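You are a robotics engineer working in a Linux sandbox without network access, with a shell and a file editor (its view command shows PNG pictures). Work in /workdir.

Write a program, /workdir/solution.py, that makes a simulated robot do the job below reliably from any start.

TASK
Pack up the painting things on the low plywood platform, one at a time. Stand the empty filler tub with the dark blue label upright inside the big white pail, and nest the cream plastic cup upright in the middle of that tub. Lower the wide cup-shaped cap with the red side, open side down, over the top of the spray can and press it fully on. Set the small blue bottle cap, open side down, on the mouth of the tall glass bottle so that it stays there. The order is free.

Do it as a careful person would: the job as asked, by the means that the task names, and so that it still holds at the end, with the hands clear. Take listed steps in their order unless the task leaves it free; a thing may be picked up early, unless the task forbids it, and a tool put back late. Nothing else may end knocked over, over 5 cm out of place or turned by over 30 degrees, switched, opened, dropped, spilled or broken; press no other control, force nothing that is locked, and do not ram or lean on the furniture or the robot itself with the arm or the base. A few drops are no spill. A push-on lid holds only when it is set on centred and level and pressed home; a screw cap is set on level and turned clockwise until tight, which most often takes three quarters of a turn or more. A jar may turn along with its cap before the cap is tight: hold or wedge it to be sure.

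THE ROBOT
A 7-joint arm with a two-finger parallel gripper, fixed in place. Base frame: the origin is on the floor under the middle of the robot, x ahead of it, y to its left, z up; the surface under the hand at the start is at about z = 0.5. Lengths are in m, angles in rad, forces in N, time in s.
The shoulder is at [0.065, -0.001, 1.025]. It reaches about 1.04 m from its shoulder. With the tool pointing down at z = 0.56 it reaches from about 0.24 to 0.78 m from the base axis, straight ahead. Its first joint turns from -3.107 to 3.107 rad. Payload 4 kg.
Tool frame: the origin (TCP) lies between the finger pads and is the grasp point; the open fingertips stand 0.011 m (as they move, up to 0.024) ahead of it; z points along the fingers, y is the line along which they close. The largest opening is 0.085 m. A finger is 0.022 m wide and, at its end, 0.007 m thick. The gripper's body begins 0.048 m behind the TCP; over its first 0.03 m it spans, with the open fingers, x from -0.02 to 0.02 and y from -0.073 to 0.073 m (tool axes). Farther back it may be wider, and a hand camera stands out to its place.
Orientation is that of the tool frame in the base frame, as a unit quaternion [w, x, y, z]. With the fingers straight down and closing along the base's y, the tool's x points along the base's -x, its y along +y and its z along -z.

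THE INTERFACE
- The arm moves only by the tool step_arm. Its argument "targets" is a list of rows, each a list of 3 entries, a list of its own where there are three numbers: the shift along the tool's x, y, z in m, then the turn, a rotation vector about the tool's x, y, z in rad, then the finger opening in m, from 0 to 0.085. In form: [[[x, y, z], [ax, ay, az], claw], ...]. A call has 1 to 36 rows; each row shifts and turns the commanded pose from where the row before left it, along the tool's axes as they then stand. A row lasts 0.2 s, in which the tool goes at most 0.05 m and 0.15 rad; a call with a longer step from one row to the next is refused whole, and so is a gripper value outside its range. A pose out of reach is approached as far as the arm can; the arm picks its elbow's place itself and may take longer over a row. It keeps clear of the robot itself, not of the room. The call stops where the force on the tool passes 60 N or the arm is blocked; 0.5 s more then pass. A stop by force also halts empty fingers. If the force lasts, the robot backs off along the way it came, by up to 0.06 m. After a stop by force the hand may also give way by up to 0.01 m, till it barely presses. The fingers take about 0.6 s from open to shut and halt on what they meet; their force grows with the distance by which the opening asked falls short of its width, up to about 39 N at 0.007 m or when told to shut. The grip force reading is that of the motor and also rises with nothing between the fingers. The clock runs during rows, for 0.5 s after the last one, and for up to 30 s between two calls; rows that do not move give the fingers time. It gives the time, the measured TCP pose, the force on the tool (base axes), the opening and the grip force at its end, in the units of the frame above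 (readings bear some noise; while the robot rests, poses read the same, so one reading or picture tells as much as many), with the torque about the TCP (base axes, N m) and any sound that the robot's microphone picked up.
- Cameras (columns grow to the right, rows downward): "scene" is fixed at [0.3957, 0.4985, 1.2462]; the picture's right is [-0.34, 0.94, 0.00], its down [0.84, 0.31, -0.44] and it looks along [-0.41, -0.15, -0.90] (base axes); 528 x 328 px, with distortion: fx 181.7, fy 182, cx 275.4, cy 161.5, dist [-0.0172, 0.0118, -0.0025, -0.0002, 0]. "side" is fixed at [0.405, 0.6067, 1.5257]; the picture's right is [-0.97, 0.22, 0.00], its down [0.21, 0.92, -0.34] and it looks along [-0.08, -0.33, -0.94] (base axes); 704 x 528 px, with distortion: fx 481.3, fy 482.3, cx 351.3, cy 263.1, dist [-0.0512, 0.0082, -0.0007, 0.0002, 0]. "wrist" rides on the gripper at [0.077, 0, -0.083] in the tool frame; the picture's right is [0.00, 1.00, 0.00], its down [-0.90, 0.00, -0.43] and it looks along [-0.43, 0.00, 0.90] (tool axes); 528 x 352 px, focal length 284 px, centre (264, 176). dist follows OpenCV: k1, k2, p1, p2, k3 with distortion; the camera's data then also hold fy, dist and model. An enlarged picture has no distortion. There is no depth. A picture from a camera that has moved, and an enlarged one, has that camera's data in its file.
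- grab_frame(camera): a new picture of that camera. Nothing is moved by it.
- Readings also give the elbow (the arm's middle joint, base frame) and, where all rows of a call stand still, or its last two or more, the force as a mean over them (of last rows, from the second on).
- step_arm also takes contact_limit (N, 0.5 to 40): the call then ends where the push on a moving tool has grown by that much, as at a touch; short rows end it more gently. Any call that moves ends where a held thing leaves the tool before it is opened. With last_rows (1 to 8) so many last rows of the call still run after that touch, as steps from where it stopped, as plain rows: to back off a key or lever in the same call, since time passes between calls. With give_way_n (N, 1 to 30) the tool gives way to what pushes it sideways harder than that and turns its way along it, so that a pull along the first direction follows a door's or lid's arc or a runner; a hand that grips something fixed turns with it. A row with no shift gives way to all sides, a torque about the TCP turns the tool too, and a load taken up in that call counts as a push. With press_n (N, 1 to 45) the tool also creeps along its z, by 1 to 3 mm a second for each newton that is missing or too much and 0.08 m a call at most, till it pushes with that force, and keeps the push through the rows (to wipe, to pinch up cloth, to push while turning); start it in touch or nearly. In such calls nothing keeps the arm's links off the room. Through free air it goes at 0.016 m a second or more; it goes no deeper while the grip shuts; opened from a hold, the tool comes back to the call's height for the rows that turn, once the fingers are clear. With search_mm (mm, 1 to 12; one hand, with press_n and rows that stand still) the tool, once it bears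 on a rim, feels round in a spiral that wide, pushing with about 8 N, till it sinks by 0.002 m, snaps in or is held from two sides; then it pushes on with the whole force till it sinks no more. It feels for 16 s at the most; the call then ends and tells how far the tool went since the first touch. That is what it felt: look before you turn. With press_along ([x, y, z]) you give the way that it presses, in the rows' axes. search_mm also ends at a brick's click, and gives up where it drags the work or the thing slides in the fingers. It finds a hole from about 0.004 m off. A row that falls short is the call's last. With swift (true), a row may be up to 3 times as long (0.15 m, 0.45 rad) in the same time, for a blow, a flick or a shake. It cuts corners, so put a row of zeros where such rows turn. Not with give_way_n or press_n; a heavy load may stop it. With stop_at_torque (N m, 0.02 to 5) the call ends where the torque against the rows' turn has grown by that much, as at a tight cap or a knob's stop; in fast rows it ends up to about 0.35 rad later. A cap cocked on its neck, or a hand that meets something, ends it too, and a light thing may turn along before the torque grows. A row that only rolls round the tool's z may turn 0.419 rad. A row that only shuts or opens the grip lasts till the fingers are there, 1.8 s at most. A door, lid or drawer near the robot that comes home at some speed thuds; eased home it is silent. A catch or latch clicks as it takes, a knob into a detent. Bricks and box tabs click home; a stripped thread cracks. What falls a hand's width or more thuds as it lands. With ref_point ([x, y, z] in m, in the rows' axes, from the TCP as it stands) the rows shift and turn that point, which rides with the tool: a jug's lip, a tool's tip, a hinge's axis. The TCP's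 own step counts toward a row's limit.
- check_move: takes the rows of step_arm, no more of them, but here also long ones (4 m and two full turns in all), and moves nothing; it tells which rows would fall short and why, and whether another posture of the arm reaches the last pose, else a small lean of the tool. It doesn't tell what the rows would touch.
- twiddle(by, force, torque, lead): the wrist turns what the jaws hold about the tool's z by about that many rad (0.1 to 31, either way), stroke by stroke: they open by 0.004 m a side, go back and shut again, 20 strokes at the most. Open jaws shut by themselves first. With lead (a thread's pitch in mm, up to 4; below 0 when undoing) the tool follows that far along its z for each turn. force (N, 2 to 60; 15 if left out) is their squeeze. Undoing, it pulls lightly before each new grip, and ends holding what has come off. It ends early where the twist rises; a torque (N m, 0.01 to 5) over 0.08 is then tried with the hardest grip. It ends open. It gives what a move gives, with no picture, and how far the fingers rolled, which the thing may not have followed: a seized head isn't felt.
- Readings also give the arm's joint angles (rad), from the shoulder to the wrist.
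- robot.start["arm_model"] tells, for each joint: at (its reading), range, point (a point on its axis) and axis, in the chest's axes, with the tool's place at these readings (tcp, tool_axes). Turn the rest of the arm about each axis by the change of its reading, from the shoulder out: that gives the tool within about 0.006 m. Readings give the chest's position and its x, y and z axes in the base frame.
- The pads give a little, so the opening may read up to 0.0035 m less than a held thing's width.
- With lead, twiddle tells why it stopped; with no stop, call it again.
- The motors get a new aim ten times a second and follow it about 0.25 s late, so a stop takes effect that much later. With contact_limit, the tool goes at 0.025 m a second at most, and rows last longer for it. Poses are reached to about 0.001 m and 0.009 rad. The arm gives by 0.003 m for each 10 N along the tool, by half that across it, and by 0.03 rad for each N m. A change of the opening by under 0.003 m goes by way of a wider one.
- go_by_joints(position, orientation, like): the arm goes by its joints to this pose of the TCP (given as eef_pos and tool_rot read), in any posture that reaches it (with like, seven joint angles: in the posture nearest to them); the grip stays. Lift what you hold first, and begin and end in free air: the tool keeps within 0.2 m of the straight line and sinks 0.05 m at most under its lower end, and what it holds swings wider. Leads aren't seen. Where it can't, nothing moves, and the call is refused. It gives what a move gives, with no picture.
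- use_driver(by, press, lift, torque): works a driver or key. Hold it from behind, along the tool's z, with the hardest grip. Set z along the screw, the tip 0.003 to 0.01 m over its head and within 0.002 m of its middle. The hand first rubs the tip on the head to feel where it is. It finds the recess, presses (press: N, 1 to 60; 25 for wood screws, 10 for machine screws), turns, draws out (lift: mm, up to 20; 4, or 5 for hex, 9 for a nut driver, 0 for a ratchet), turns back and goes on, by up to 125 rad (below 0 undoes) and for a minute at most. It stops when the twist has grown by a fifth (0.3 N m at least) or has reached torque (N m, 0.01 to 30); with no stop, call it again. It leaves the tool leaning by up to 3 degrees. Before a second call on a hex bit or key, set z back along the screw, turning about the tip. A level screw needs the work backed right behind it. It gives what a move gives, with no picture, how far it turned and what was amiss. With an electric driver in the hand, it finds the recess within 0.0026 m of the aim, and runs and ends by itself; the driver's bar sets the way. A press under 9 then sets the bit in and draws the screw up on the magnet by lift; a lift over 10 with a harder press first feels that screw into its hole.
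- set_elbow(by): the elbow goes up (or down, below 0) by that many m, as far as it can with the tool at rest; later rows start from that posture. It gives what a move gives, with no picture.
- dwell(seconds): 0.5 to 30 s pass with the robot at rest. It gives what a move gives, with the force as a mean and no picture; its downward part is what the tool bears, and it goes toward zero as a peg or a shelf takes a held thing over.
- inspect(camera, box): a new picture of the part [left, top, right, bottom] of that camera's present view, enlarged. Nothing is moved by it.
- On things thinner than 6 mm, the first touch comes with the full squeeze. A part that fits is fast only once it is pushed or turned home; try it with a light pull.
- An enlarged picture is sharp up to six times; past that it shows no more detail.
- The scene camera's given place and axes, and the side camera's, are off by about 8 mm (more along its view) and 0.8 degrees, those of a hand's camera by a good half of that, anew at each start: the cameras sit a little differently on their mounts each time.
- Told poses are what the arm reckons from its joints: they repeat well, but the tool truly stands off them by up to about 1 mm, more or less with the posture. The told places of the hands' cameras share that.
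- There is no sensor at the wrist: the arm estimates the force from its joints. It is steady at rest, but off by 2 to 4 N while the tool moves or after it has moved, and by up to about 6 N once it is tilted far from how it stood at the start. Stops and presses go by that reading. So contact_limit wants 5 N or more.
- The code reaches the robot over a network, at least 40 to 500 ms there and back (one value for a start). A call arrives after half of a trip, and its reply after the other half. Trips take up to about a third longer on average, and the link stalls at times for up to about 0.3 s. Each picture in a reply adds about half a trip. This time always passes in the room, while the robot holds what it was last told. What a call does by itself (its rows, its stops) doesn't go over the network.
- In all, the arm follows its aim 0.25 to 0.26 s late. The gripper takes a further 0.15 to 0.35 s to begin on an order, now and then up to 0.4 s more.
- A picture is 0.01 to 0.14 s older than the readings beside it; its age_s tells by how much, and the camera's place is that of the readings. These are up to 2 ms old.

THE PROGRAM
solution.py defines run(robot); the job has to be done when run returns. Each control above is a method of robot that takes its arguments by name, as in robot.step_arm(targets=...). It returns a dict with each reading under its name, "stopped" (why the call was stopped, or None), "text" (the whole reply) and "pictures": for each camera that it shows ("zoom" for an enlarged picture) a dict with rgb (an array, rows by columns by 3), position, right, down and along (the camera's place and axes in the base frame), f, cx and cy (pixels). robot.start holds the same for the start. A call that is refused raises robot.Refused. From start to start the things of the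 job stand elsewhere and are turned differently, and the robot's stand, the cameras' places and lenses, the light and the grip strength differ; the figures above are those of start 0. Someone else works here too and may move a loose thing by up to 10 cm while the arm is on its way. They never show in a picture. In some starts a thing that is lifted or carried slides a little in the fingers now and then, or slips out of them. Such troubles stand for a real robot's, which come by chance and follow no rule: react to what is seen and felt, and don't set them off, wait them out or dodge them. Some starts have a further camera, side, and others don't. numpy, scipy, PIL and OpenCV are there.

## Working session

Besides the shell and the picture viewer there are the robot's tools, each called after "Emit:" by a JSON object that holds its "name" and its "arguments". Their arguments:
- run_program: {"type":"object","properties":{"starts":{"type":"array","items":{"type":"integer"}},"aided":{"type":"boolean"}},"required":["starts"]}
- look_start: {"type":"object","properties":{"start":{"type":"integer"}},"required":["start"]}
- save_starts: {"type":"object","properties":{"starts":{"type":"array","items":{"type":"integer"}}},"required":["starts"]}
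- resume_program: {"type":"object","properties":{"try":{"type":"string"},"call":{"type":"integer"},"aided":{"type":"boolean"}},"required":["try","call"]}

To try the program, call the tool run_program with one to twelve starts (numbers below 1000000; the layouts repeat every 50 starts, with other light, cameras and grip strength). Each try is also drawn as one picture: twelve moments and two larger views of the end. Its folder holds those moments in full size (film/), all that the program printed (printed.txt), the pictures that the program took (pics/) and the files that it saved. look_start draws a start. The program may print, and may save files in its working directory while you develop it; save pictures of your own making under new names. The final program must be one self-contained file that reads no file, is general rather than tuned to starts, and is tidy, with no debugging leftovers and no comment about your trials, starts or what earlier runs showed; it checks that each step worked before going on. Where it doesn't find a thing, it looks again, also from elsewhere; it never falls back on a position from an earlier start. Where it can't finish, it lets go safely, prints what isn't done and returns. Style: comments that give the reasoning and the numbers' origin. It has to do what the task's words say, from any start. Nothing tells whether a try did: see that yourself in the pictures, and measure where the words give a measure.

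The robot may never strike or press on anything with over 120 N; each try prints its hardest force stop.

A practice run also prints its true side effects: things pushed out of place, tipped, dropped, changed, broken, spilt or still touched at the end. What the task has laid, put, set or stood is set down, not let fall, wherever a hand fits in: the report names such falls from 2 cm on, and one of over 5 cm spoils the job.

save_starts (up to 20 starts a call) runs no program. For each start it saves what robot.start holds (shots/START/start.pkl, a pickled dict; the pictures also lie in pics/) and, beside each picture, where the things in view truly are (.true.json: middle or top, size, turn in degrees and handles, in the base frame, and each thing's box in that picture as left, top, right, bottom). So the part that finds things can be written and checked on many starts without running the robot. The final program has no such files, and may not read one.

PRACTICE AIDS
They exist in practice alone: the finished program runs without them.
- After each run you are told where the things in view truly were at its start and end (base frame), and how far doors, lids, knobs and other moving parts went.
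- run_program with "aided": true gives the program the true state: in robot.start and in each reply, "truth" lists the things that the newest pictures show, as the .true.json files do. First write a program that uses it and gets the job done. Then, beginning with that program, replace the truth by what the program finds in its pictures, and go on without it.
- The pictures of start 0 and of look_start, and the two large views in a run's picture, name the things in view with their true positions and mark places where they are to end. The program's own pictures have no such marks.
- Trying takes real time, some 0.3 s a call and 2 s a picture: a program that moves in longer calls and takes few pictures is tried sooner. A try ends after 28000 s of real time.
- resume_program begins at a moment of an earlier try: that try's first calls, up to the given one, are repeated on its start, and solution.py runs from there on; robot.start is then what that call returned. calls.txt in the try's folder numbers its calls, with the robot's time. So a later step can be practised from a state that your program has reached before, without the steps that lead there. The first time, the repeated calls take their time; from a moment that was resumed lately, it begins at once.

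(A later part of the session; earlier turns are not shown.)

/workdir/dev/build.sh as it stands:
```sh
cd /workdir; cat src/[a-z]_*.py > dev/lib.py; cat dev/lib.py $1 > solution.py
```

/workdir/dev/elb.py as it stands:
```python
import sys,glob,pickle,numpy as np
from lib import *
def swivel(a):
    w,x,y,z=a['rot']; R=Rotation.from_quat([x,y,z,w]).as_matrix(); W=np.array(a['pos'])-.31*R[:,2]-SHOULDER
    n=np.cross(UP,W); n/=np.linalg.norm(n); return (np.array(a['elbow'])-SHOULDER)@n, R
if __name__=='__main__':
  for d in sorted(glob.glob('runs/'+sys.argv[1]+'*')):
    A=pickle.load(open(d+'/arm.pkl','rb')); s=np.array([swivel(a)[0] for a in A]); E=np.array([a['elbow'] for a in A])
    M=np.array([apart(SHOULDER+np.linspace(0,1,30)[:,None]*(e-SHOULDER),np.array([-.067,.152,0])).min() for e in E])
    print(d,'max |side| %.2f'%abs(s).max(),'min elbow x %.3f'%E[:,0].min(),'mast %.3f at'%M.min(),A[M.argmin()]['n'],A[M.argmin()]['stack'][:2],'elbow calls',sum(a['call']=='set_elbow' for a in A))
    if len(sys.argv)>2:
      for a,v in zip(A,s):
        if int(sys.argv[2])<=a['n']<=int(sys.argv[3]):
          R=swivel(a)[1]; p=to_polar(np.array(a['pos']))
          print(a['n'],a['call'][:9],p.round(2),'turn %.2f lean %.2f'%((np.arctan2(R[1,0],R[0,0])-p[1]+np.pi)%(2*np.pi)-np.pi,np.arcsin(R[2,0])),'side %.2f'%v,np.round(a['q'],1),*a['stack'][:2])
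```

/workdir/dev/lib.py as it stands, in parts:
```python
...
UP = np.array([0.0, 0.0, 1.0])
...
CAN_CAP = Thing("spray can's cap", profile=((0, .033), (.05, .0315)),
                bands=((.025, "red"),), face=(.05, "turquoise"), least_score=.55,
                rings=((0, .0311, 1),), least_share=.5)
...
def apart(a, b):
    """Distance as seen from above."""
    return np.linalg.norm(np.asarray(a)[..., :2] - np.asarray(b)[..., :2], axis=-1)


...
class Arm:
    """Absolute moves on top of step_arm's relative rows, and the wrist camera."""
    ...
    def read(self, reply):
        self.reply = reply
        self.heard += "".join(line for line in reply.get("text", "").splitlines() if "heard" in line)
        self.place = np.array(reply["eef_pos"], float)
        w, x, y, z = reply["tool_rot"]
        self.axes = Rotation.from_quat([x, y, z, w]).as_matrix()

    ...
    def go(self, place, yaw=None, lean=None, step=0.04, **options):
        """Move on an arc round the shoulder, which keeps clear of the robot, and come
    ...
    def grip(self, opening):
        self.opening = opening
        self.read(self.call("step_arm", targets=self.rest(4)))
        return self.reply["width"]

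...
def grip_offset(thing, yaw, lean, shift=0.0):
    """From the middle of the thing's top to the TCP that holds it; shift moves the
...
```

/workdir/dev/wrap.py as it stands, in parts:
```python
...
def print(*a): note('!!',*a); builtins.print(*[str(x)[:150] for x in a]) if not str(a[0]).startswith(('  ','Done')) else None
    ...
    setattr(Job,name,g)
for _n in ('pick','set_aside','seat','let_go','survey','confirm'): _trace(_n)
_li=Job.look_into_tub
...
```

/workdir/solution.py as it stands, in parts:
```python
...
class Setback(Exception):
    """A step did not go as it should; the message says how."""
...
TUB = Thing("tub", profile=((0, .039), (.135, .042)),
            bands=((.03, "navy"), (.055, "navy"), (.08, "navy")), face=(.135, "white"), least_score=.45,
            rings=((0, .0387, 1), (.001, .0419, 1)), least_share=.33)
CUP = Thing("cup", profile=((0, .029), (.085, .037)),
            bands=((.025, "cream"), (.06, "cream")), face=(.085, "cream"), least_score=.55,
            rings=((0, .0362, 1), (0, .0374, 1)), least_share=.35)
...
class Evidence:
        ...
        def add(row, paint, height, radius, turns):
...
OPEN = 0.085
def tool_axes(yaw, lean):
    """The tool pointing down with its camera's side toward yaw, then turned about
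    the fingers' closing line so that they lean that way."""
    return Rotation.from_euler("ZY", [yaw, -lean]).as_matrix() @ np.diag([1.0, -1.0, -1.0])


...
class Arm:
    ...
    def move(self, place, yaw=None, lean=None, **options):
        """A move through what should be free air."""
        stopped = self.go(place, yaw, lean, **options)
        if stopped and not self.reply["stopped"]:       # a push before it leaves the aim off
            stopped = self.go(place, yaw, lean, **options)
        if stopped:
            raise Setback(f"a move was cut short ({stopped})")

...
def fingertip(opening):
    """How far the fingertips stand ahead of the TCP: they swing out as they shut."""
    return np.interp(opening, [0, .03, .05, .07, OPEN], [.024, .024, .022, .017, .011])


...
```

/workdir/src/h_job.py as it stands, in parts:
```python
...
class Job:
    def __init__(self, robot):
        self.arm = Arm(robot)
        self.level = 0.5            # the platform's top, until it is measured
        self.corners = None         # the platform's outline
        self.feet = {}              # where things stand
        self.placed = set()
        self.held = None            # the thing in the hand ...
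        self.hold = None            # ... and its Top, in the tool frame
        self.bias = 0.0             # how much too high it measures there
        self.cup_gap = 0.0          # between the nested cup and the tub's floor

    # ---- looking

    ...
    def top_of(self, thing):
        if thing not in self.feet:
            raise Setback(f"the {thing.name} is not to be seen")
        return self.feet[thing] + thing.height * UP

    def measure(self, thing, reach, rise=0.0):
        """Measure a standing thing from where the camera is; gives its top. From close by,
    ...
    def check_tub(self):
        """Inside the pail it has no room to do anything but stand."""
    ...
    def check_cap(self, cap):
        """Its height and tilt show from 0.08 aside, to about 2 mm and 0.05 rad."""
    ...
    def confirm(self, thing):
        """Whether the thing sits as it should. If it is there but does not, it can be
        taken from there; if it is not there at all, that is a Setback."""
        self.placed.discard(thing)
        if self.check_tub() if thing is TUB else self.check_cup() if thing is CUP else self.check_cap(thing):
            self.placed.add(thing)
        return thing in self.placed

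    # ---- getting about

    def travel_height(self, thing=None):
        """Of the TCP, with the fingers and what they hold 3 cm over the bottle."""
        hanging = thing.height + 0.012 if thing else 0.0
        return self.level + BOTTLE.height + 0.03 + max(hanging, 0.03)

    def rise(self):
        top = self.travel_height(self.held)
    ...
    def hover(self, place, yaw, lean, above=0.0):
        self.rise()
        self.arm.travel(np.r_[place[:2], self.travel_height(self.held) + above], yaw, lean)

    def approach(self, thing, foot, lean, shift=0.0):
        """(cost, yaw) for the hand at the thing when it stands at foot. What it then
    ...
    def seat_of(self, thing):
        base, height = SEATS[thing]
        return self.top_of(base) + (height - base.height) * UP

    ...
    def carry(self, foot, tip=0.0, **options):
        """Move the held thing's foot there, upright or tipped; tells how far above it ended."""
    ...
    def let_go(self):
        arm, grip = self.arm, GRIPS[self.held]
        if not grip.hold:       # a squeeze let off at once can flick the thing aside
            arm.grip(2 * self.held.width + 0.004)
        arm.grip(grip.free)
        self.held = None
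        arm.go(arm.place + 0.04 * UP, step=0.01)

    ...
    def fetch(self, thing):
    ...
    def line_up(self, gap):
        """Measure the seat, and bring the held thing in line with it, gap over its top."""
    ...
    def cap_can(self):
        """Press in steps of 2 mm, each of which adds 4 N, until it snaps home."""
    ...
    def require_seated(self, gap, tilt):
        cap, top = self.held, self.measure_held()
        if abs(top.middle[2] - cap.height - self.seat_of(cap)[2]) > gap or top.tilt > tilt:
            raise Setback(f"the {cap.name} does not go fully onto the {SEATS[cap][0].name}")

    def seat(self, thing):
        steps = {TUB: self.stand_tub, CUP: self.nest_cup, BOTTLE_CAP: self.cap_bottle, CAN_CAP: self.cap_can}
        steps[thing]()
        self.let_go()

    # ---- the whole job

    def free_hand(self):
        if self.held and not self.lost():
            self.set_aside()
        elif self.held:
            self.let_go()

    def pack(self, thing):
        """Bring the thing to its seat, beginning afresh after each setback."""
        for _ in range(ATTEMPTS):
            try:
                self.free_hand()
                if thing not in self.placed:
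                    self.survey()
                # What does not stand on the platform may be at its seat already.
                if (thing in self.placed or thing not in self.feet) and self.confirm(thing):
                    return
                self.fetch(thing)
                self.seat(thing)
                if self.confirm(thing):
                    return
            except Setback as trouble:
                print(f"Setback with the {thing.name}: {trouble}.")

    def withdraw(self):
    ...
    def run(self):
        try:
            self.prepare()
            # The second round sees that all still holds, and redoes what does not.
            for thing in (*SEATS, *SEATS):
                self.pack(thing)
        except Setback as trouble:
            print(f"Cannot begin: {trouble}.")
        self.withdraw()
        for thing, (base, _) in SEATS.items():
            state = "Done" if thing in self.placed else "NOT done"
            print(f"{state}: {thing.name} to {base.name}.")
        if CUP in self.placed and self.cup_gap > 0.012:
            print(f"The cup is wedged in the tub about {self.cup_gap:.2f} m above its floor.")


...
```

Emit:
{"name": "resume_program", "arguments": {"try": "045_start79", "call": 189, "aided": true}}

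```text
start 79: the program ran to its end; ended at 441 s after 50 calls; force stops 0; side effects: spray can/cap is still touched; picture: runs/048_start79/film.png
truly, at the start (base frame, m): screw cap middle [0.47, 0.202, 0.507], turned -45.0 degrees; glass bottle middle [0.466, 0.291, 0.627], turned -140.0 degrees; spray paint can middle [0.271, 0.32, 0.586], turned 88.0 degrees; empty filler tub middle [0.518, 0.111, 0.567], turned -164.0 degrees; white pot top [0.115, 0.507, 0.504], turned 41.0 degrees; plastic cup middle [0.58, 0.252, 0.542], turned -11.0 degrees
truly, at the end (base frame, m): screw cap middle [0.466, 0.291, 0.751], turned 13.0 degrees; glass bottle middle [0.466, 0.291, 0.627], turned -140.0 degrees; spray paint can middle [0.249, 0.33, 0.59], turned 88.0 degrees; empty filler tub middle [0.112, 0.51, 0.571], turned -81.0 degrees; white pot top [0.114, 0.507, 0.504], turned 41.0 degrees; plastic cup middle [0.112, 0.51, 0.552], turned 48.0 degrees; spray can cap middle [0.261, 0.324, 0.672], turned -47.0 degrees; white pail middle [0.114, 0.507, 0.6], turned 41.0 degrees
s 0.6887 -3.2 0.0652 34.8 [([0.272, 0.32, 0.586], 0)]
[0.07] 0.6887 -2.1 0.0848 0.0 [([0.256, 0.329, 0.588], 6)]
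[0.07] 0.6914 -2.2 0.0851 0.0 [([0.256, 0.328, 0.588], 4)]
[0.07] 0.6908 -3.4 0.0848 0.1 [([0.25, 0.33, 0.59], 9)]
[0.085] 0.6912 0.2 0.0851 0.1 [([0.249, 0.33, 0.59], 9)]
[0.085] 0.6911 0.6 0.0848 0.0 [([0.249, 0.33, 0.59], 9)]
[0.06, 0.07] 0.691 -0.2 0.0851 0.1 [([0.25, 0.33, 0.59], 9)]
[0.06, 0.07] 0.6911 -0.9 0.0851 0.4 [([0.25, 0.33, 0.59], 9)]
[0.062, 0.07] 0.6914 -0.2 0.0851 0.0 [([0.25, 0.33, 0.59], 9)]
[0.062, 0.07] 0.6913 -1.1 0.0851 0.1 [([0.25, 0.33, 0.59], 9)]
[0.062, 0.066] 0.691 -2.3 0.0851 0.0 [([0.25, 0.33, 0.59], 9)]
[0.062, 0.066] 0.6905 -2.8 0.0851 0.2 [([0.25, 0.33, 0.59], 9)]
end 0.6928 1.0 0.068 34.4 [([0.255, 0.328, 0.59], 11)]
```

```bash
cd /workdir && cat > dev/probe.py <<'EOF'

def show(tag,arm):
    r=arm.reply; T={t['name']:t for t in r.get('truth') or []}
    print(tag,r['time_s'],r['eef_pos'][2],r['wrist_force'][2],r['width'],r['grasp_force'],[(t['centre'],t['tilt']) for n,t in T.items() if 'spray paint' in n])
def run(robot):
    arm=Arm(robot); arm.opening=0; show('s',arm)
    w=arm.reply['width']
    rows=[[[0,0,0],[0,0,0],w+d] for d in (-.0052,-.0021,.001,.0041) for _ in range(3)]
    arm.read(robot.step_arm(targets=rows)); show('eased',arm)
    arm.grip(.085); show('open',arm)
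    arm.go(arm.place+.04*UP,step=.01); show('up',arm)
EOF
sh dev/build.sh dev/probe.py; grep -n "let_go" runs/041_start58/trace.txt runs/045_start75/trace.txt runs/041_start74/trace.txt | awk -F: '{print $1,$3}' | grep -v xxx | awk '{a[$1]=$0} END{for(k in a) print a[k]}'
```

```text
runs/045_start75/trace.txt > let_go call 185 t 382.4
runs/041_start58/trace.txt > let_go call 229 t 437.0
runs/041_start74/trace.txt > let_go call 210 t 414.2
```

Emit:
{"name": "resume_program", "arguments": {"try": "045_start79", "call": 189, "aided": true}}

```text
start 79: the program ran to its end; ended at 369 s after 4 calls; force stops 0; side effects: none; picture: runs/049_start79/film.png
truly, at the start (base frame, m): screw cap middle [0.47, 0.202, 0.507], turned -45.0 degrees; glass bottle middle [0.466, 0.291, 0.627], turned -140.0 degrees; spray paint can middle [0.271, 0.32, 0.586], turned 88.0 degrees; empty filler tub middle [0.518, 0.111, 0.567], turned -164.0 degrees; white pot top [0.115, 0.507, 0.504], turned 41.0 degrees; plastic cup middle [0.58, 0.252, 0.542], turned -11.0 degrees
truly, at the end (base frame, m): screw cap middle [0.466, 0.291, 0.751], turned 13.0 degrees; glass bottle middle [0.466, 0.291, 0.627], turned -140.0 degrees; spray paint can middle [0.272, 0.32, 0.586], turned 88.0 degrees; empty filler tub middle [0.112, 0.51, 0.571], turned -81.0 degrees; white pot top [0.114, 0.507, 0.504], turned 41.0 degrees; plastic cup middle [0.112, 0.51, 0.552], turned 48.0 degrees; spray can cap middle [0.272, 0.32, 0.669], turned -46.0 degrees; white pail middle [0.114, 0.507, 0.6], turned 41.0 degrees
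s 361.2 0.6887 -3.2 0.0652 34.8 [([0.272, 0.32, 0.586], 0)]
eased 364.5 0.689 0.6 0.0692 0.1 [([0.272, 0.32, 0.586], 0)]
open 366.3 0.689 0.4 0.0851 0.0 [([0.272, 0.32, 0.586], 0)]
up 368.5 0.7299 -1.5 0.0851 0.0 [([0.272, 0.32, 0.586], 0)]
```

Emit:
{"name": "resume_program", "arguments": {"try": "041_start58", "call": 229, "aided": true}}

```text
start 58: the program ran to its end; ended at 444 s after 4 calls; force stops 0; side effects: none; picture: runs/050_start58/film.png
truly, at the start (base frame, m): screw cap middle [0.617, 0.133, 0.507], turned -45.0 degrees; glass bottle middle [0.601, 0.245, 0.627], turned -70.0 degrees; spray paint can middle [0.465, 0.103, 0.586], turned -136.0 degrees; empty filler tub middle [0.801, -0.02, 0.567], turned -110.0 degrees; white pot top [0.225, 0.425, 0.504], turned 56.0 degrees; plastic cup middle [0.669, -0.044, 0.542], turned -53.0 degrees; white pail middle [0.225, 0.425, 0.6], turned 56.0 degrees; spray can cap middle [0.489, 0.416, 0.525], turned -45.0 degrees
truly, at the end (base frame, m): screw cap middle [0.601, 0.245, 0.751], turned 3.0 degrees; glass bottle middle [0.601, 0.245, 0.627], turned -70.0 degrees; spray paint can middle [0.474, 0.078, 0.586], turned -137.0 degrees; empty filler tub middle [0.225, 0.426, 0.571], turned -32.0 degrees; plastic cup middle [0.225, 0.426, 0.552], turned 20.0 degrees; spray can cap middle [0.474, 0.078, 0.669], turned -70.0 degrees; white pail middle [0.225, 0.425, 0.6], turned 56.0 degrees
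s 437.0 0.6889 -0.7 0.0657 30.8 [([0.465, 0.103, 0.586], 0)]
eased 440.1 0.6903 2.3 0.0703 0.8 [([0.468, 0.098, 0.587], 2)]
open 441.9 0.6904 1.6 0.0851 0.5 [([0.472, 0.085, 0.588], 5)]
up 444.1 0.7301 -0.2 0.0851 0.0 [([0.474, 0.078, 0.586], 0)]
```

```bash
cd /workdir && cat > dev/probe.py <<'EOF'

def can(arm):
    r=arm.robot.grab_frame(camera='wrist')
    T=[t for t in r.get('truth') or [] if 'spray can cap' in t['name']]
    return np.array(T[0]['centre'])+.025*UP,T[0]['tilt']
def run(robot):
    arm=Arm(robot); rng=np.random.default_rng(1)
    top=np.array([.581,.329,.694])
    for hold in (0.0,0.060):
        out=[]
        for i in range(14):
            yaw=0.55+rng.uniform(-.6,.6); off=grip_offset(CAN_CAP,yaw,0)+np.r_[rng.normal(0,.0007,2),0]
            arm.go(top+off+.04*UP,yaw,0); arm.go(top+off)
            w=arm.grip(hold); f=arm.reply['grasp_force']
            arm.go(arm.place-.002*UP); arm.go(arm.place+.002*UP)
            arm.grip(.085); a,t=can(arm)
            arm.go(arm.place+.04*UP,step=.01); b,_=can(arm)
            out.append('%.0f/%d'%(apart(b,top)*1e3,t)); top[:2]=b[:2]
        print(hold,w,f,*out)
EOF
sh dev/build.sh dev/probe.py
```

```text
(no output)
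```

Emit:
{"name": "resume_program", "arguments": {"try": "045_start55", "call": 200, "aided": true}}

```text
start 55: the program ran to its end; ended at 736 s after 253 calls; force stops 0; side effects: none; picture: runs/051_start55/film.png
truly, at the start (base frame, m): screw cap middle [0.561, 0.188, 0.507], turned -45.0 degrees; glass bottle middle [0.408, 0.275, 0.627], turned 51.0 degrees; spray paint can middle [0.58, 0.329, 0.586], turned 85.0 degrees; empty filler tub middle [0.662, 0.22, 0.567], turned 171.0 degrees; plastic cup middle [0.675, 0.003, 0.542], turned -179.0 degrees; white pail middle [0.197, 0.415, 0.6], turned 154.0 degrees; spray can cap middle [0.434, 0.471, 0.525], turned -45.0 degrees
truly, at the end (base frame, m): screw cap middle [0.408, 0.275, 0.751], turned -28.0 degrees; glass bottle middle [0.408, 0.275, 0.627], turned 51.0 degrees; spray paint can middle [0.582, 0.333, 0.586], turned 86.0 degrees; empty filler tub middle [0.199, 0.415, 0.571], turned -133.0 degrees; plastic cup middle [0.198, 0.416, 0.552], turned -108.0 degrees; spray can cap middle [0.582, 0.333, 0.669], turned -64.0 degrees; chalk block middle [0.802, 0.517, 0.506], turned 5.0 degrees; white pail middle [0.197, 0.415, 0.6], turned 154.0 degrees
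0.0 0.0653 43.8 1/0 1/0 0/0 0/0 1/0 0/0 0/0 1/0 1/0 1/0 1/0 1/0 0/0 0/0
0.06 0.066 20.4 0/0 1/0 0/0 0/0 0/0 0/0 0/0 1/0 0/0 0/0 0/0 0/0 0/0 1/0
```

```bash
cd /workdir && ls src && sed -n '/    def cap_can/,/    def require_seated/p' src/h_job.py && cat > dev/probe.py <<'EOF'

def show(tag,arm):
    r=arm.reply; T={t['name']:t for t in r.get('truth') or []}
    print(tag,r['eef_pos'][2],r['wrist_force'],r['width'],r['grasp_force'],[(t['centre'],t['tilt']) for n,t in T.items() if 'spray' in n],arm.heard)
def run(robot):
    arm=Arm(robot); arm.opening=0; show('s',arm)
    arm.grip(.07); show('eased',arm)
    arm.grip(.085); show('open',arm)
    arm.go(arm.place+.04*UP,step=.01); show('up',arm)
    arm.grip(.02); show('shut',arm)
    arm.go(arm.place-.03*UP,step=.01,contact_limit=6); show('touch',arm)
    for i in range(5):
        arm.go(arm.place-.002*UP); show('press',arm)
        if arm.heard: break
    arm.go(arm.place+.04*UP,step=.01); show('up',arm)
EOF
sh dev/build.sh dev/probe.py
```

```text
a_head.py
b_view.py
c_calib.py
d_find.py
e_fit.py
f_arm.py
g_plan.py
h_job.py
    def cap_can(self):
        """Press in steps of 2 mm, each of which adds 4 N, until it snaps home."""
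        arm = self.arm
        self.line_up(0.005)
        resting = arm.reply["wrist_force"][2]
        self.carry(self.seat_of(CAN_CAP), contact_limit=8)
        for _ in range(10):
            push = arm.reply["wrist_force"][2] - resting
            if "snap" in arm.heard or push > 30:
                break
            arm.go(arm.place - 0.002 * UP)
        arm.go(arm.place + 0.0005 * push * UP)      # take the load off before letting go
        if "snap" not in arm.heard:
            self.require_seated(0.002, 0.05)

    def require_seated(self, gap, tilt):
```

Emit:
{"name": "resume_program", "arguments": {"try": "045_start79", "call": 186, "aided": true}}

```text
start 79: the program ran to its end; ended at 372 s after 10 calls; force stops 0; side effects: none; picture: runs/052_start79/film.png
truly, at the start (base frame, m): screw cap middle [0.47, 0.202, 0.507], turned -45.0 degrees; glass bottle middle [0.466, 0.291, 0.627], turned -140.0 degrees; spray paint can middle [0.271, 0.32, 0.586], turned 88.0 degrees; empty filler tub middle [0.518, 0.111, 0.567], turned -164.0 degrees; white pot top [0.115, 0.507, 0.504], turned 41.0 degrees; plastic cup middle [0.58, 0.252, 0.542], turned -11.0 degrees
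truly, at the end (base frame, m): screw cap middle [0.466, 0.291, 0.751], turned 13.0 degrees; glass bottle middle [0.466, 0.291, 0.627], turned -140.0 degrees; spray paint can middle [0.271, 0.32, 0.586], turned 88.0 degrees; empty filler tub middle [0.112, 0.51, 0.571], turned -81.0 degrees; white pot top [0.114, 0.507, 0.504], turned 41.0 degrees; plastic cup middle [0.112, 0.51, 0.552], turned 48.0 degrees; spray can cap middle [0.271, 0.32, 0.669], turned -46.0 degrees; white pail middle [0.114, 0.507, 0.6], turned 41.0 degrees
s 0.6899 [-1.1, -1.6, 0.8] 0.0652 34.8 [([0.271, 0.32, 0.586], 0), ([0.272, 0.32, 0.67], 1)] 
eased 0.689 [-2.1, -0.6, -0.7] 0.0708 0.0 [([0.271, 0.32, 0.586], 0), ([0.272, 0.32, 0.67], 0)] 
open 0.689 [-2.3, -0.5, -1.2] 0.0851 0.1 [([0.271, 0.32, 0.586], 0), ([0.272, 0.32, 0.67], 0)] 
up 0.7284 [-1.2, 0.1, 0.2] 0.0851 0.1 [([0.271, 0.32, 0.586], 0), ([0.272, 0.32, 0.67], 0)] 
shut 0.7283 [-1.6, 0.1, 0.8] 0.0204 0.1 [([0.271, 0.32, 0.586], 0), ([0.272, 0.32, 0.67], 0)] 
touch 0.7202 [-1.9, -0.9, 3.0] 0.0204 0.0 [([0.271, 0.32, 0.586], 0), ([0.271, 0.32, 0.67], 0)] 
press 0.7201 [-2.3, -1.3, 5.7] 0.0204 0.4 [([0.271, 0.32, 0.586], 0), ([0.272, 0.32, 0.67], 0)] 
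press 0.7199 [-2.7, -2.0, 10.2] 0.0204 0.2 [([0.271, 0.32, 0.586], 0), ([0.272, 0.32, 0.67], 0)] 
press 0.7188 [-2.7, -2.4, 13.3] 0.0204 0.3 [([0.271, 0.32, 0.586], 0), ([0.271, 0.32, 0.669], 0)] heard: snap
up 0.7537 [-1.1, -2.7, -0.2] 0.0204 0.0 [([0.271, 0.32, 0.586], 0), ([0.271, 0.32, 0.669], 0)] heard: snap
```

Emit:
{"name": "resume_program", "arguments": {"try": "041_start58", "call": 227, "aided": true}}

```text
start 58: the program ran to its end; ended at 452 s after 11 calls; force stops 0; side effects: none; picture: runs/053_start58/film.png
truly, at the start (base frame, m): screw cap middle [0.617, 0.133, 0.507], turned -45.0 degrees; glass bottle middle [0.601, 0.245, 0.627], turned -70.0 degrees; spray paint can middle [0.465, 0.103, 0.586], turned -136.0 degrees; empty filler tub middle [0.801, -0.02, 0.567], turned -110.0 degrees; white pot top [0.225, 0.425, 0.504], turned 56.0 degrees; plastic cup middle [0.669, -0.044, 0.542], turned -53.0 degrees; white pail middle [0.225, 0.425, 0.6], turned 56.0 degrees; spray can cap middle [0.489, 0.416, 0.525], turned -45.0 degrees
truly, at the end (base frame, m): screw cap middle [0.601, 0.245, 0.751], turned 3.0 degrees; glass bottle middle [0.601, 0.245, 0.627], turned -70.0 degrees; spray paint can middle [0.465, 0.103, 0.586], turned -136.0 degrees; empty filler tub middle [0.225, 0.426, 0.571], turned -32.0 degrees; plastic cup middle [0.225, 0.426, 0.552], turned 20.0 degrees; spray can cap middle [0.465, 0.103, 0.669], turned -70.0 degrees; white pail middle [0.225, 0.425, 0.6], turned 56.0 degrees
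s 0.6898 [-0.8, -0.3, 10.5] 0.0657 30.9 [([0.465, 0.103, 0.586], 0), ([0.466, 0.103, 0.67], 0)] 
eased 0.6901 [0.4, 0.1, 1.6] 0.0703 0.1 [([0.465, 0.103, 0.586], 0), ([0.466, 0.103, 0.67], 0)] 
open 0.6901 [-0.2, 0.0, 1.7] 0.0851 0.2 [([0.465, 0.103, 0.586], 0), ([0.466, 0.103, 0.67], 0)] 
up 0.7263 [-0.5, -0.2, 1.4] 0.0851 0.1 [([0.465, 0.103, 0.586], 0), ([0.466, 0.103, 0.67], 0)] 
shut 0.7262 [-0.2, -0.2, 1.8] 0.0201 0.0 [([0.465, 0.103, 0.586], 0), ([0.466, 0.103, 0.67], 0)] 
touch 0.7193 [1.0, -0.3, 1.7] 0.0201 0.0 [([0.465, 0.103, 0.586], 0), ([0.466, 0.103, 0.67], 0)] 
press 0.7192 [0.0, -0.4, 5.3] 0.0201 0.3 [([0.465, 0.103, 0.586], 0), ([0.466, 0.103, 0.67], 0)] 
press 0.719 [-0.9, -0.8, 9.6] 0.0201 0.0 [([0.465, 0.103, 0.586], 0), ([0.466, 0.103, 0.67], 0)] 
press 0.7188 [-0.7, -0.6, 13.2] 0.0201 0.4 [([0.465, 0.103, 0.586], 0), ([0.466, 0.103, 0.67], 0)] 
press 0.7181 [-1.5, -0.4, 16.3] 0.0201 0.3 [([0.465, 0.103, 0.586], 0), ([0.465, 0.103, 0.669], 0)] heard: snap
up 0.7514 [-0.2, -0.6, 0.4] 0.0201 0.1 [([0.465, 0.103, 0.586], 0), ([0.465, 0.103, 0.669], 0)] heard: snap
```

```bash
cd /workdir && python3 - <<'EOF'
p='src/h_job.py'; s=open(p).read()
old=s[s.index("    def cap_can(self):"):s.index("    def require_seated(")]
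new='''    def cap_can(self):
        """Only set it on, where it rests 1 mm short of home. If it snaps while gripped,
        it can catch on a pad and drag the can along."""
        self.pressed = False
        self.line_up(0.005)
        self.carry(self.seat_of(CAN_CAP) + 0.001 * UP, contact_limit=6)
        self.require_seated(0.004, 0.1)

'''
s=s.replace(old,new)
s=s.replace('''    # ---- the whole job
''','''    def press_home(self):
        """Press on the spray can's cap with the fingertips until it snaps. That takes about
        13 N, and each 2 mm that the arm is sent further add 4 N."""
        arm, top = self.arm, self.top_of(CAN_CAP)
        for lean in np.arange(7) * 0.05:
            yaw = self.approach(CAN_CAP, self.feet[CAN_CAP], lean)[1]
            if yaw is not None:
                break
        else:
            raise Setback("there is no room for the hand over the spray can")
        offset = -fingertip(0.02) * tool_axes(yaw, lean)[:, 2]
        self.hover(top + offset, yaw, lean)
        arm.grip(OPEN)
        arm.move(top + offset + 0.012 * UP, contact_limit=12)
        top = self.measure(CAN_CAP, 0.005, rise=0.004)
        arm.grip(0.02)
        arm.move(top + offset + 0.008 * UP)
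        resting, arm.heard = arm.reply["wrist_force"][2], ""
        arm.go(top + offset - 0.002 * UP, contact_limit=6)
        for _ in range(10):
            push = arm.reply["wrist_force"][2] - resting
            # Level and at its height, a cap that bears 30 N in silence was home already.
            self.pressed = "snap" in arm.heard or push > 30
            if self.pressed or arm.place[2] < (top + offset)[2] - 0.006:
                break
            arm.go(arm.place - 0.002 * UP)
        arm.go(arm.place + 0.04 * UP, step=0.01)
        arm.grip(OPEN)
        if not self.pressed:
            raise Setback("the spray can's cap does not snap home")

    # ---- the whole job
''')
old=s[s.index("                # What does not stand on the platform may be"):s.index("            except Setback as trouble:\n                print(f\"Setback with")]
new='''                # What does not stand on the platform may be at its seat already.
                if not ((thing in self.placed or thing not in self.feet) and self.confirm(thing)):
                    self.fetch(thing)
                    self.seat(thing)
                    if not self.confirm(thing):
                        raise Setback(f"the {thing.name} does not sit as it should")
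                if thing is CAN_CAP and not self.pressed:
                    self.press_home()
                return
'''
s=s.replace(old,new)
s=s.replace('''        self.cup_gap = 0.0          # between the nested cup and the tub's floor
''','''        self.cup_gap = 0.0          # between the nested cup and the tub's floor
        self.pressed = False        # whether the spray can's cap is pressed home
''')
s=s.replace('''            state = "Done" if thing in self.placed else "NOT done"
            print(f"{state}: {thing.name} to {base.name}.")
''','''            done = thing in self.placed and (thing is not CAN_CAP or self.pressed)
            print(f"{'Done' if done else 'NOT done'}: {thing.name} to {base.name}.")
''')
s=s.replace("        if not grip.hold:       # a squeeze let off at once can flick the thing aside","        if not grip.hold:       # ease the squeeze off first, so that both pads leave it gently")
old=s[s.index("        self.placed.discard(thing)\n        if self.check_tub()"):s.index("    # ---- getting about")]
new='''        self.placed.discard(thing)
        check = {TUB: self.check_tub, CUP: self.check_cup}.get(thing)
        if check() if check else self.check_cap(thing):
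            self.placed.add(thing)
        return thing in self.placed

'''
s=s.replace(old,new)
open(p,'w').write(s)
p='dev/wrap.py'; s=open(p).read()
s=s.replace("'survey','confirm')","'survey','confirm','press_home')"); open(p,'w').write(s)
EOF
sh dev/build.sh dev/wrap.py; python3 -c "import ast;ast.parse(open('solution.py').read())"
```

```text
(no output)
```

Emit:
{"name": "run_program", "arguments": {"starts": [79,58,103,59,69,71,57,62,63,65], "aided": true}}

```text
start 79: the program ran to its end; ended at 399 s after 212 calls; force stops 0; side effects: none; picture: runs/054_start79/film.png
truly, at the start (base frame, m): screw cap middle [0.47, 0.202, 0.507], turned -45.0 degrees; glass bottle middle [0.466, 0.291, 0.627], turned -140.0 degrees; spray paint can middle [0.271, 0.32, 0.586], turned 88.0 degrees; empty filler tub middle [0.518, 0.111, 0.567], turned -164.0 degrees; white pot top [0.115, 0.507, 0.504], turned 41.0 degrees; plastic cup middle [0.58, 0.252, 0.542], turned -11.0 degrees
truly, at the end (base frame, m): screw cap middle [0.466, 0.291, 0.751], turned 17.0 degrees; glass bottle middle [0.466, 0.291, 0.627], turned -140.0 degrees; spray paint can middle [0.271, 0.32, 0.586], turned 88.0 degrees; empty filler tub middle [0.112, 0.51, 0.571], turned -81.0 degrees; white pot top [0.114, 0.507, 0.504], turned 41.0 degrees; plastic cup middle [0.114, 0.509, 0.551], turned 48.0 degrees; spray can cap middle [0.271, 0.32, 0.669], turned -47.0 degrees; white pail middle [0.114, 0.507, 0.6], turned 41.0 degrees

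start 58: the program ran to its end; ended at 432 s after 228 calls; force stops 0; side effects: none; picture: runs/054_start58/film.png
truly, at the start (base frame, m): screw cap middle [0.617, 0.133, 0.507], turned -45.0 degrees; glass bottle middle [0.601, 0.245, 0.627], turned -70.0 degrees; spray paint can middle [0.465, 0.103, 0.586], turned -136.0 degrees; empty filler tub middle [0.801, -0.02, 0.567], turned -110.0 degrees; white pot top [0.225, 0.425, 0.504], turned 56.0 degrees; plastic cup middle [0.669, -0.044, 0.542], turned -53.0 degrees; white pail middle [0.225, 0.425, 0.6], turned 56.0 degrees; spray can cap middle [0.489, 0.416, 0.525], turned -45.0 degrees
truly, at the end (base frame, m): screw cap middle [0.601, 0.245, 0.751], turned 23.0 degrees; glass bottle middle [0.601, 0.245, 0.627], turned -70.0 degrees; spray paint can middle [0.465, 0.103, 0.586], turned -136.0 degrees; empty filler tub middle [0.226, 0.424, 0.571], turned -32.0 degrees; plastic cup middle [0.224, 0.425, 0.552], turned 19.0 degrees; spray can cap middle [0.465, 0.104, 0.67], turned -63.0 degrees

start 103: the program ran to its end; ended at 33 s after 20 calls; force stops 0; side effects: none; picture: runs/054_start103/film.png
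truly, at the start (base frame, m): screw cap middle [0.588, 0.248, 0.507], turned -45.0 degrees; glass bottle middle [0.547, 0.433, 0.627], turned 30.0 degrees; spray paint can middle [0.498, 0.211, 0.586], turned -125.0 degrees; empty filler tub middle [0.662, 0.095, 0.567], turned -169.0 degrees; plastic cup middle [0.712, 0.281, 0.542], turned 148.0 degrees
truly, at the end (base frame, m): screw cap middle [0.588, 0.248, 0.507], turned -45.0 degrees; glass bottle middle [0.547, 0.433, 0.627], turned 30.0 degrees; spray paint can middle [0.498, 0.211, 0.586], turned -125.0 degrees; empty filler tub middle [0.662, 0.095, 0.567], turned -169.0 degrees; plastic cup middle [0.712, 0.281, 0.542], turned 148.0 degrees
Cannot begin: the platform is not seen well enough to calibrate the camera on it.
NOT done: tub to pail.
NOT done: cup to tub.
NOT done: bottle cap to glass bottle.
NOT done: spray can's cap to spray can.

start 59: the program ran to its end; ended at 452 s after 208 calls; force stops 0; side effects: none; picture: runs/054_start59/film.png
truly, at the start (base frame, m): screw cap middle [0.531, 0.289, 0.507], turned -45.0 degrees; glass bottle middle [0.375, 0.395, 0.627], turned 145.0 degrees; spray paint can middle [0.459, 0.344, 0.586], turned 14.0 degrees; empty filler tub middle [0.608, 0.014, 0.567], turned 55.0 degrees; white pot top [0.196, 0.521, 0.504], turned -139.0 degrees; plastic cup middle [0.662, 0.333, 0.542], turned 99.0 degrees; white pail middle [0.196, 0.521, 0.6], turned -139.0 degrees
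truly, at the end (base frame, m): screw cap middle [0.375, 0.395, 0.751], turned -82.0 degrees; glass bottle middle [0.375, 0.395, 0.627], turned 145.0 degrees; spray paint can middle [0.459, 0.344, 0.586], turned 14.0 degrees; empty filler tub middle [0.195, 0.523, 0.571], turned 122.0 degrees; white pot top [0.196, 0.521, 0.504], turned -139.0 degrees; plastic cup middle [0.195, 0.524, 0.552], turned 147.0 degrees; spray can cap middle [0.459, 0.344, 0.67], turned -86.0 degrees; white pail middle [0.196, 0.521, 0.6], turned -139.0 degrees

start 69: the program ran to its end; ended at 457 s after 231 calls; force stops 0; side effects: none; picture: runs/054_start69/film.png
truly, at the start (base frame, m): screw cap middle [0.435, 0.315, 0.507], turned -45.0 degrees; glass bottle middle [0.242, 0.4, 0.627], turned -66.0 degrees; spray paint can middle [0.405, 0.246, 0.586], turned -121.0 degrees; empty filler tub middle [0.624, 0.125, 0.567], turned -88.0 degrees; white pot top [0.109, 0.462, 0.504], turned -134.0 degrees; plastic cup middle [0.351, 0.364, 0.542], turned 123.0 degrees
truly, at the end (base frame, m): screw cap middle [0.242, 0.4, 0.751], turned -40.0 degrees; glass bottle middle [0.242, 0.4, 0.627], turned -66.0 degrees; spray paint can middle [0.405, 0.246, 0.586], turned -121.0 degrees; empty filler tub middle [0.107, 0.465, 0.571], turned -20.0 degrees; white pot top [0.108, 0.462, 0.504], turned -134.0 degrees; plastic cup middle [0.109, 0.465, 0.552], turned 135.0 degrees; spray can cap middle [0.405, 0.246, 0.669], turned -76.0 degrees

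start 71: the program ran to its end; ended at 495 s after 246 calls; force stops 0; side effects: none; picture: runs/054_start71/film.png
truly, at the start (base frame, m): screw cap middle [0.537, 0.198, 0.507], turned -45.0 degrees; glass bottle middle [0.454, 0.289, 0.627], turned 87.0 degrees; spray paint can middle [0.475, 0.142, 0.586], turned 128.0 degrees; empty filler tub middle [0.648, 0.178, 0.567], turned 50.0 degrees; white pot top [0.297, 0.386, 0.504], turned 161.0 degrees; plastic cup middle [0.785, 0.222, 0.542], turned -94.0 degrees
truly, at the end (base frame, m): screw cap middle [0.454, 0.289, 0.751], turned 179.0 degrees; glass bottle middle [0.454, 0.289, 0.627], turned 87.0 degrees; spray paint can middle [0.475, 0.142, 0.586], turned 128.0 degrees; empty filler tub middle [0.294, 0.383, 0.571], turned 102.0 degrees; white pot top [0.297, 0.386, 0.504], turned 161.0 degrees; plastic cup middle [0.293, 0.382, 0.552], turned -52.0 degrees; spray can cap middle [0.475, 0.142, 0.669], turned -100.0 degrees; white pail middle [0.297, 0.386, 0.6], turned 161.0 degrees
Setback with the tub: the tub is not where it was.

start 57: the program ran to its end; ended at 462 s after 243 calls; force stops 0; side effects: none; picture: runs/054_start57/film.png
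truly, at the start (base frame, m): screw cap middle [0.508, 0.383, 0.507], turned -45.0 degrees; glass bottle middle [0.477, 0.473, 0.627], turned -110.0 degrees; spray paint can middle [0.358, 0.383, 0.586], turned 108.0 degrees; empty filler tub middle [0.601, 0.208, 0.567], turned 17.0 degrees; white pot top [0.198, 0.573, 0.504], turned 18.0 degrees; plastic cup middle [0.766, 0.215, 0.542], turned 99.0 degrees; white pail middle [0.198, 0.573, 0.6], turned 18.0 degrees
truly, at the end (base frame, m): screw cap middle [0.477, 0.473, 0.751], turned 34.0 degrees; glass bottle middle [0.477, 0.473, 0.627], turned -110.0 degrees; spray paint can middle [0.358, 0.383, 0.586], turned 108.0 degrees; empty filler tub middle [0.198, 0.576, 0.571], turned 55.0 degrees; plastic cup middle [0.196, 0.577, 0.551], turned 158.0 degrees; spray can cap middle [0.358, 0.384, 0.67], turned -48.0 degrees; white pail middle [0.198, 0.573, 0.6], turned 18.0 degrees
Setback with the tub: the tub is not where it was.

start 62: the program ran to its end; ended at 506 s after 253 calls; force stops 0; side effects: none; picture: runs/054_start62/film.png
truly, at the start (base frame, m): screw cap middle [0.694, 0.198, 0.507], turned -45.0 degrees; glass bottle middle [0.655, 0.344, 0.627], turned 46.0 degrees; spray paint can middle [0.623, 0.165, 0.586], turned 111.0 degrees; empty filler tub middle [0.812, 0.091, 0.567], turned 91.0 degrees; white pot top [0.435, 0.3, 0.504], turned 39.0 degrees; plastic cup middle [0.773, 0.222, 0.542], turned 128.0 degrees
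truly, at the end (base frame, m): screw cap middle [0.655, 0.344, 0.751], turned -166.0 degrees; glass bottle middle [0.655, 0.344, 0.627], turned 46.0 degrees; spray paint can middle [0.623, 0.165, 0.586], turned 111.0 degrees; empty filler tub middle [0.433, 0.3, 0.571], turned 121.0 degrees; white pot top [0.436, 0.3, 0.504], turned 39.0 degrees; plastic cup middle [0.434, 0.3, 0.552], turned 147.0 degrees; spray can cap middle [0.623, 0.165, 0.669], turned -64.0 degrees; white pail middle [0.436, 0.3, 0.6], turned 39.0 degrees

start 63: the program ran to its end; ended at 456 s after 234 calls; force stops 0; side effects: none; picture: runs/054_start63/film.png
truly, at the start (base frame, m): screw cap middle [0.629, 0.289, 0.507], turned -45.0 degrees; glass bottle middle [0.597, 0.371, 0.627], turned -86.0 degrees; spray paint can middle [0.438, 0.336, 0.586], turned 96.0 degrees; empty filler tub middle [0.525, 0.245, 0.567], turned 26.0 degrees; white pot top [0.244, 0.506, 0.504], turned 57.0 degrees; plastic cup middle [0.727, 0.234, 0.542], turned -120.0 degrees
truly, at the end (base frame, m): screw cap middle [0.597, 0.371, 0.751], turned 100.0 degrees; glass bottle middle [0.597, 0.371, 0.627], turned -86.0 degrees; spray paint can middle [0.438, 0.336, 0.586], turned 96.0 degrees; empty filler tub middle [0.245, 0.509, 0.571], turned 60.0 degrees; plastic cup middle [0.247, 0.507, 0.552], turned -69.0 degrees; spray can cap middle [0.438, 0.336, 0.669], turned -59.0 degrees; white pail middle [0.244, 0.506, 0.6], turned 57.0 degrees

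start 65: the program ran to its end; ended at 413 s after 209 calls; force stops 0; side effects: none; picture: runs/054_start65/film.png
truly, at the start (base frame, m): screw cap middle [0.508, 0.313, 0.507], turned -45.0 degrees; glass bottle middle [0.457, 0.443, 0.627], turned -80.0 degrees; spray paint can middle [0.412, 0.229, 0.586], turned 127.0 degrees; empty filler tub middle [0.66, 0.286, 0.567], turned -27.0 degrees; white pot top [0.249, 0.424, 0.504], turned -46.0 degrees; plastic cup middle [0.595, 0.112, 0.542], turned -176.0 degrees; white pail middle [0.249, 0.424, 0.6], turned -46.0 degrees
truly, at the end (base frame, m): screw cap middle [0.457, 0.443, 0.751], turned -31.0 degrees; glass bottle middle [0.457, 0.443, 0.627], turned -80.0 degrees; spray paint can middle [0.412, 0.229, 0.586], turned 127.0 degrees; empty filler tub middle [0.249, 0.425, 0.571], turned 8.0 degrees; white pot top [0.249, 0.424, 0.504], turned -46.0 degrees; plastic cup middle [0.249, 0.426, 0.552], turned -121.0 degrees; spray can cap middle [0.412, 0.229, 0.669], turned -74.0 degrees; white pail middle [0.249, 0.424, 0.6], turned -46.0 degrees
```

```bash
cd /workdir && for d in runs/054_start*; do echo $d $(grep -h snap $d/trace.txt | sed 's/.*snap.\] //') $(grep -c LEANT $d/printed.txt); done; python3 dev/elb.py 054 | cut -c1-90; ls runs/054_start103/pics; python3 - <<'EOF'
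import cv2,glob,numpy as np
f=sorted(glob.glob('runs/054_start103/pics/*wrist.png'))[1:7]
im=[cv2.imread(x) for x in f]
cv2.imwrite('v/a.png',np.vstack([np.hstack(im[:3]),np.hstack(im[3:6])]))
EOF
```

```text
runs/054_start103 0
runs/054_start57 [0.3579, 0.3843, 0.7196] [-0.1, -0.8, 0.1] 0.02 t 445.7 0
runs/054_start58 [0.4654, 0.1041, 0.7192] [-0.1, -0.5, 3.2] 0.0195 t 412.8 0
runs/054_start59 [0.4601, 0.3447, 0.72] [-0.5, 0.0, 0.0] 0.0203 t 431.2 0
runs/054_start62 [0.6223, 0.1659, 0.7185] [-5.9, 0.1, 15.1] 0.02 t 487.7 0
runs/054_start63 [0.4375, 0.3379, 0.7179] [-2.3, -2.7, 14.6] 0.0203 t 436.8 0
runs/054_start65 [0.4125, 0.2287, 0.7179] [-3.1, -1.7, 12.5] 0.0205 t 395.0 0
runs/054_start69 [0.4048, 0.247, 0.7182] [0.3, -1.8, 14.6] 0.0204 t 439.1 0
runs/054_start71 [0.4749, 0.1427, 0.7179] [-1.3, 0.9, 14.9] 0.0204 t 477.2 0
runs/054_start79 [0.2713, 0.3207, 0.7183] [-2.3, -3.4, 11.6] 0.0204 t 380.8 0
runs/054_start103 max |side| 0.08 min elbow x 0.083 mast 0.175 at 11 ['travel', 'sweep'] e
runs/054_start57 max |side| 0.17 min elbow x 0.068 mast 0.162 at 237 ['travel', 'hover'] e
runs/054_start58 max |side| 0.17 min elbow x 0.069 mast 0.179 at 107 ['carry', 'nest_cup']
runs/054_start59 max |side| 0.17 min elbow x 0.068 mast 0.167 at 88 ['carry', 'nest_cup'] 
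runs/054_start62 max |side| 0.11 min elbow x 0.078 mast 0.194 at 10 ['travel', 'prepare'] 
runs/054_start63 max |side| 0.11 min elbow x 0.071 mast 0.173 at 102 ['carry', 'line_up'] 
runs/054_start65 max |side| 0.13 min elbow x 0.073 mast 0.181 at 200 ['travel', 'hover'] e
runs/054_start69 max |side| 0.10 min elbow x 0.074 mast 0.154 at 101 ['grip', 'let_go'] el
runs/054_start71 max |side| 0.13 min elbow x 0.073 mast 0.194 at 237 ['travel', 'hover'] e
runs/054_start79 max |side| 0.13 min elbow x 0.072 mast 0.156 at 88 ['carry', 'nest_cup'] 
000_scene.json
000_scene.png
000_side.json
000_side.png
000_wrist.json
000_wrist.png
001_wrist.json
001_wrist.png
004_wrist.json
004_wrist.png
006_wrist.json
006_wrist.png
009_wrist.json
009_wrist.png
011_wrist.json
011_wrist.png
015_wrist.json
015_wrist.png
017_wrist.json
017_wrist.png
020_wrist.json
020_wrist.png
022_wrist.json
022_wrist.png
025_wrist.json
025_wrist.png
```

View /workdir/v/a.png

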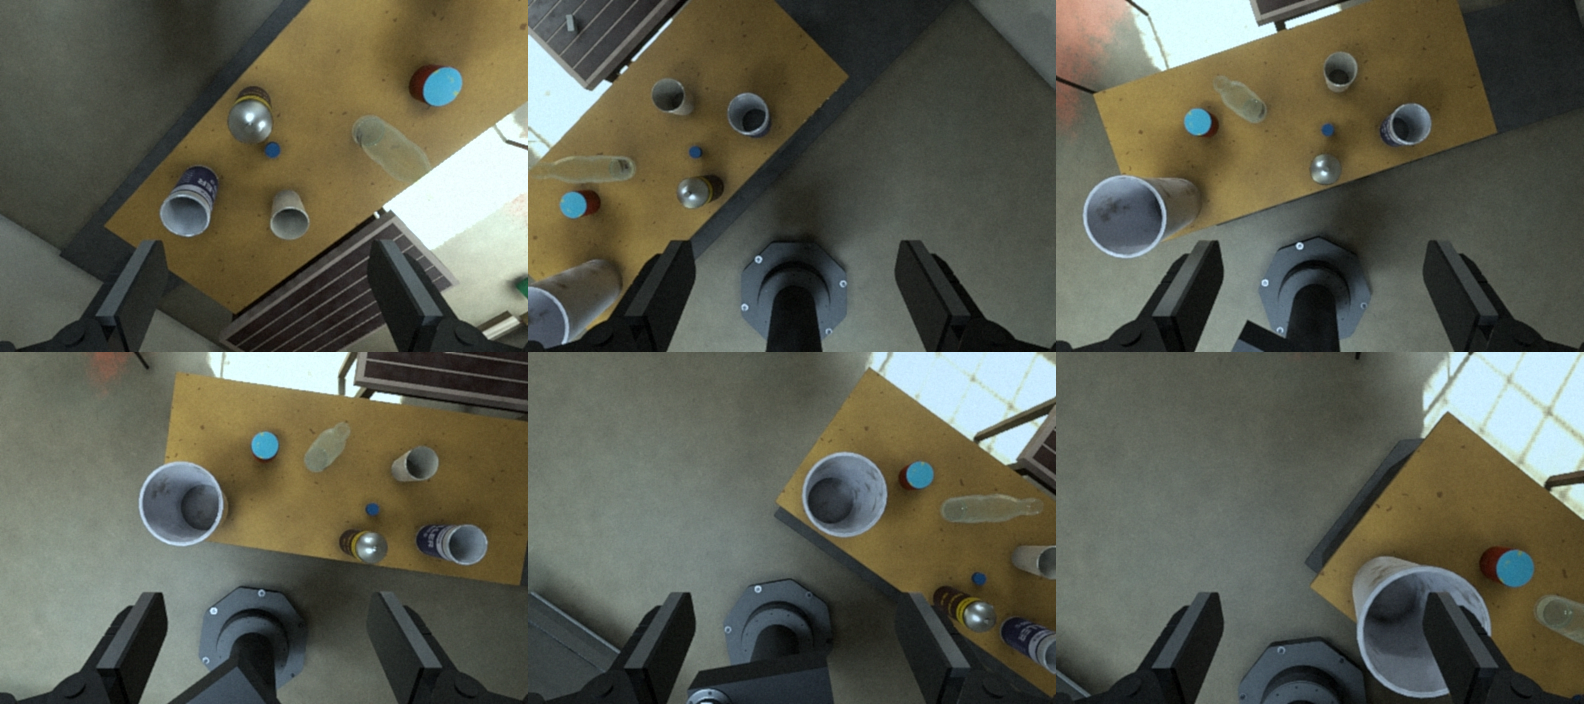

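Emit:
{"name": "save_starts", "arguments": {"starts": [100,101,102,103,104,105,106,107,108,109,110,111,112,113,114,115,116,117,118,119]}}

```text
shots/100: start.pkl, pics/000_scene.true.json, pics/000_wrist.true.json, pics/000_side.true.json
shots/101: start.pkl, pics/000_scene.true.json, pics/000_wrist.true.json, pics/000_side.true.json
shots/102: start.pkl, pics/000_scene.true.json, pics/000_wrist.true.json, pics/000_side.true.json
shots/103: start.pkl, pics/000_scene.true.json, pics/000_wrist.true.json, pics/000_side.true.json
shots/104: start.pkl, pics/000_scene.true.json, pics/000_wrist.true.json, pics/000_side.true.json
shots/105: start.pkl, pics/000_scene.true.json, pics/000_wrist.true.json, pics/000_side.true.json
shots/106: start.pkl, pics/000_scene.true.json, pics/000_wrist.true.json, pics/000_side.true.json
shots/107: start.pkl, pics/000_scene.true.json, pics/000_wrist.true.json, pics/000_side.true.json
shots/108: start.pkl, pics/000_scene.true.json, pics/000_wrist.true.json, pics/000_side.true.json
shots/109: start.pkl, pics/000_scene.true.json, pics/000_wrist.true.json, pics/000_side.true.json
shots/110: start.pkl, pics/000_scene.true.json, pics/000_wrist.true.json, pics/000_side.true.json
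shots/111: start.pkl, pics/000_scene.true.json, pics/000_wrist.true.json, pics/000_side.true.json
shots/112: start.pkl, pics/000_scene.true.json, pics/000_wrist.true.json, pics/000_side.true.json
shots/113: start.pkl, pics/000_scene.true.json, pics/000_wrist.true.json, pics/000_side.true.json
shots/114: start.pkl, pics/000_scene.true.json, pics/000_wrist.true.json, pics/000_side.true.json
shots/115: start.pkl, pics/000_scene.true.json, pics/000_wrist.true.json, pics/000_side.true.json
shots/116: start.pkl, pics/000_scene.true.json, pics/000_wrist.true.json, pics/000_side.true.json
shots/117: start.pkl, pics/000_scene.true.json, pics/000_wrist.true.json, pics/000_side.true.json
shots/118: start.pkl, pics/000_scene.true.json, pics/000_wrist.true.json, pics/000_side.true.json
shots/119: start.pkl, pics/000_scene.true.json, pics/000_wrist.true.json, pics/000_side.true.json
```

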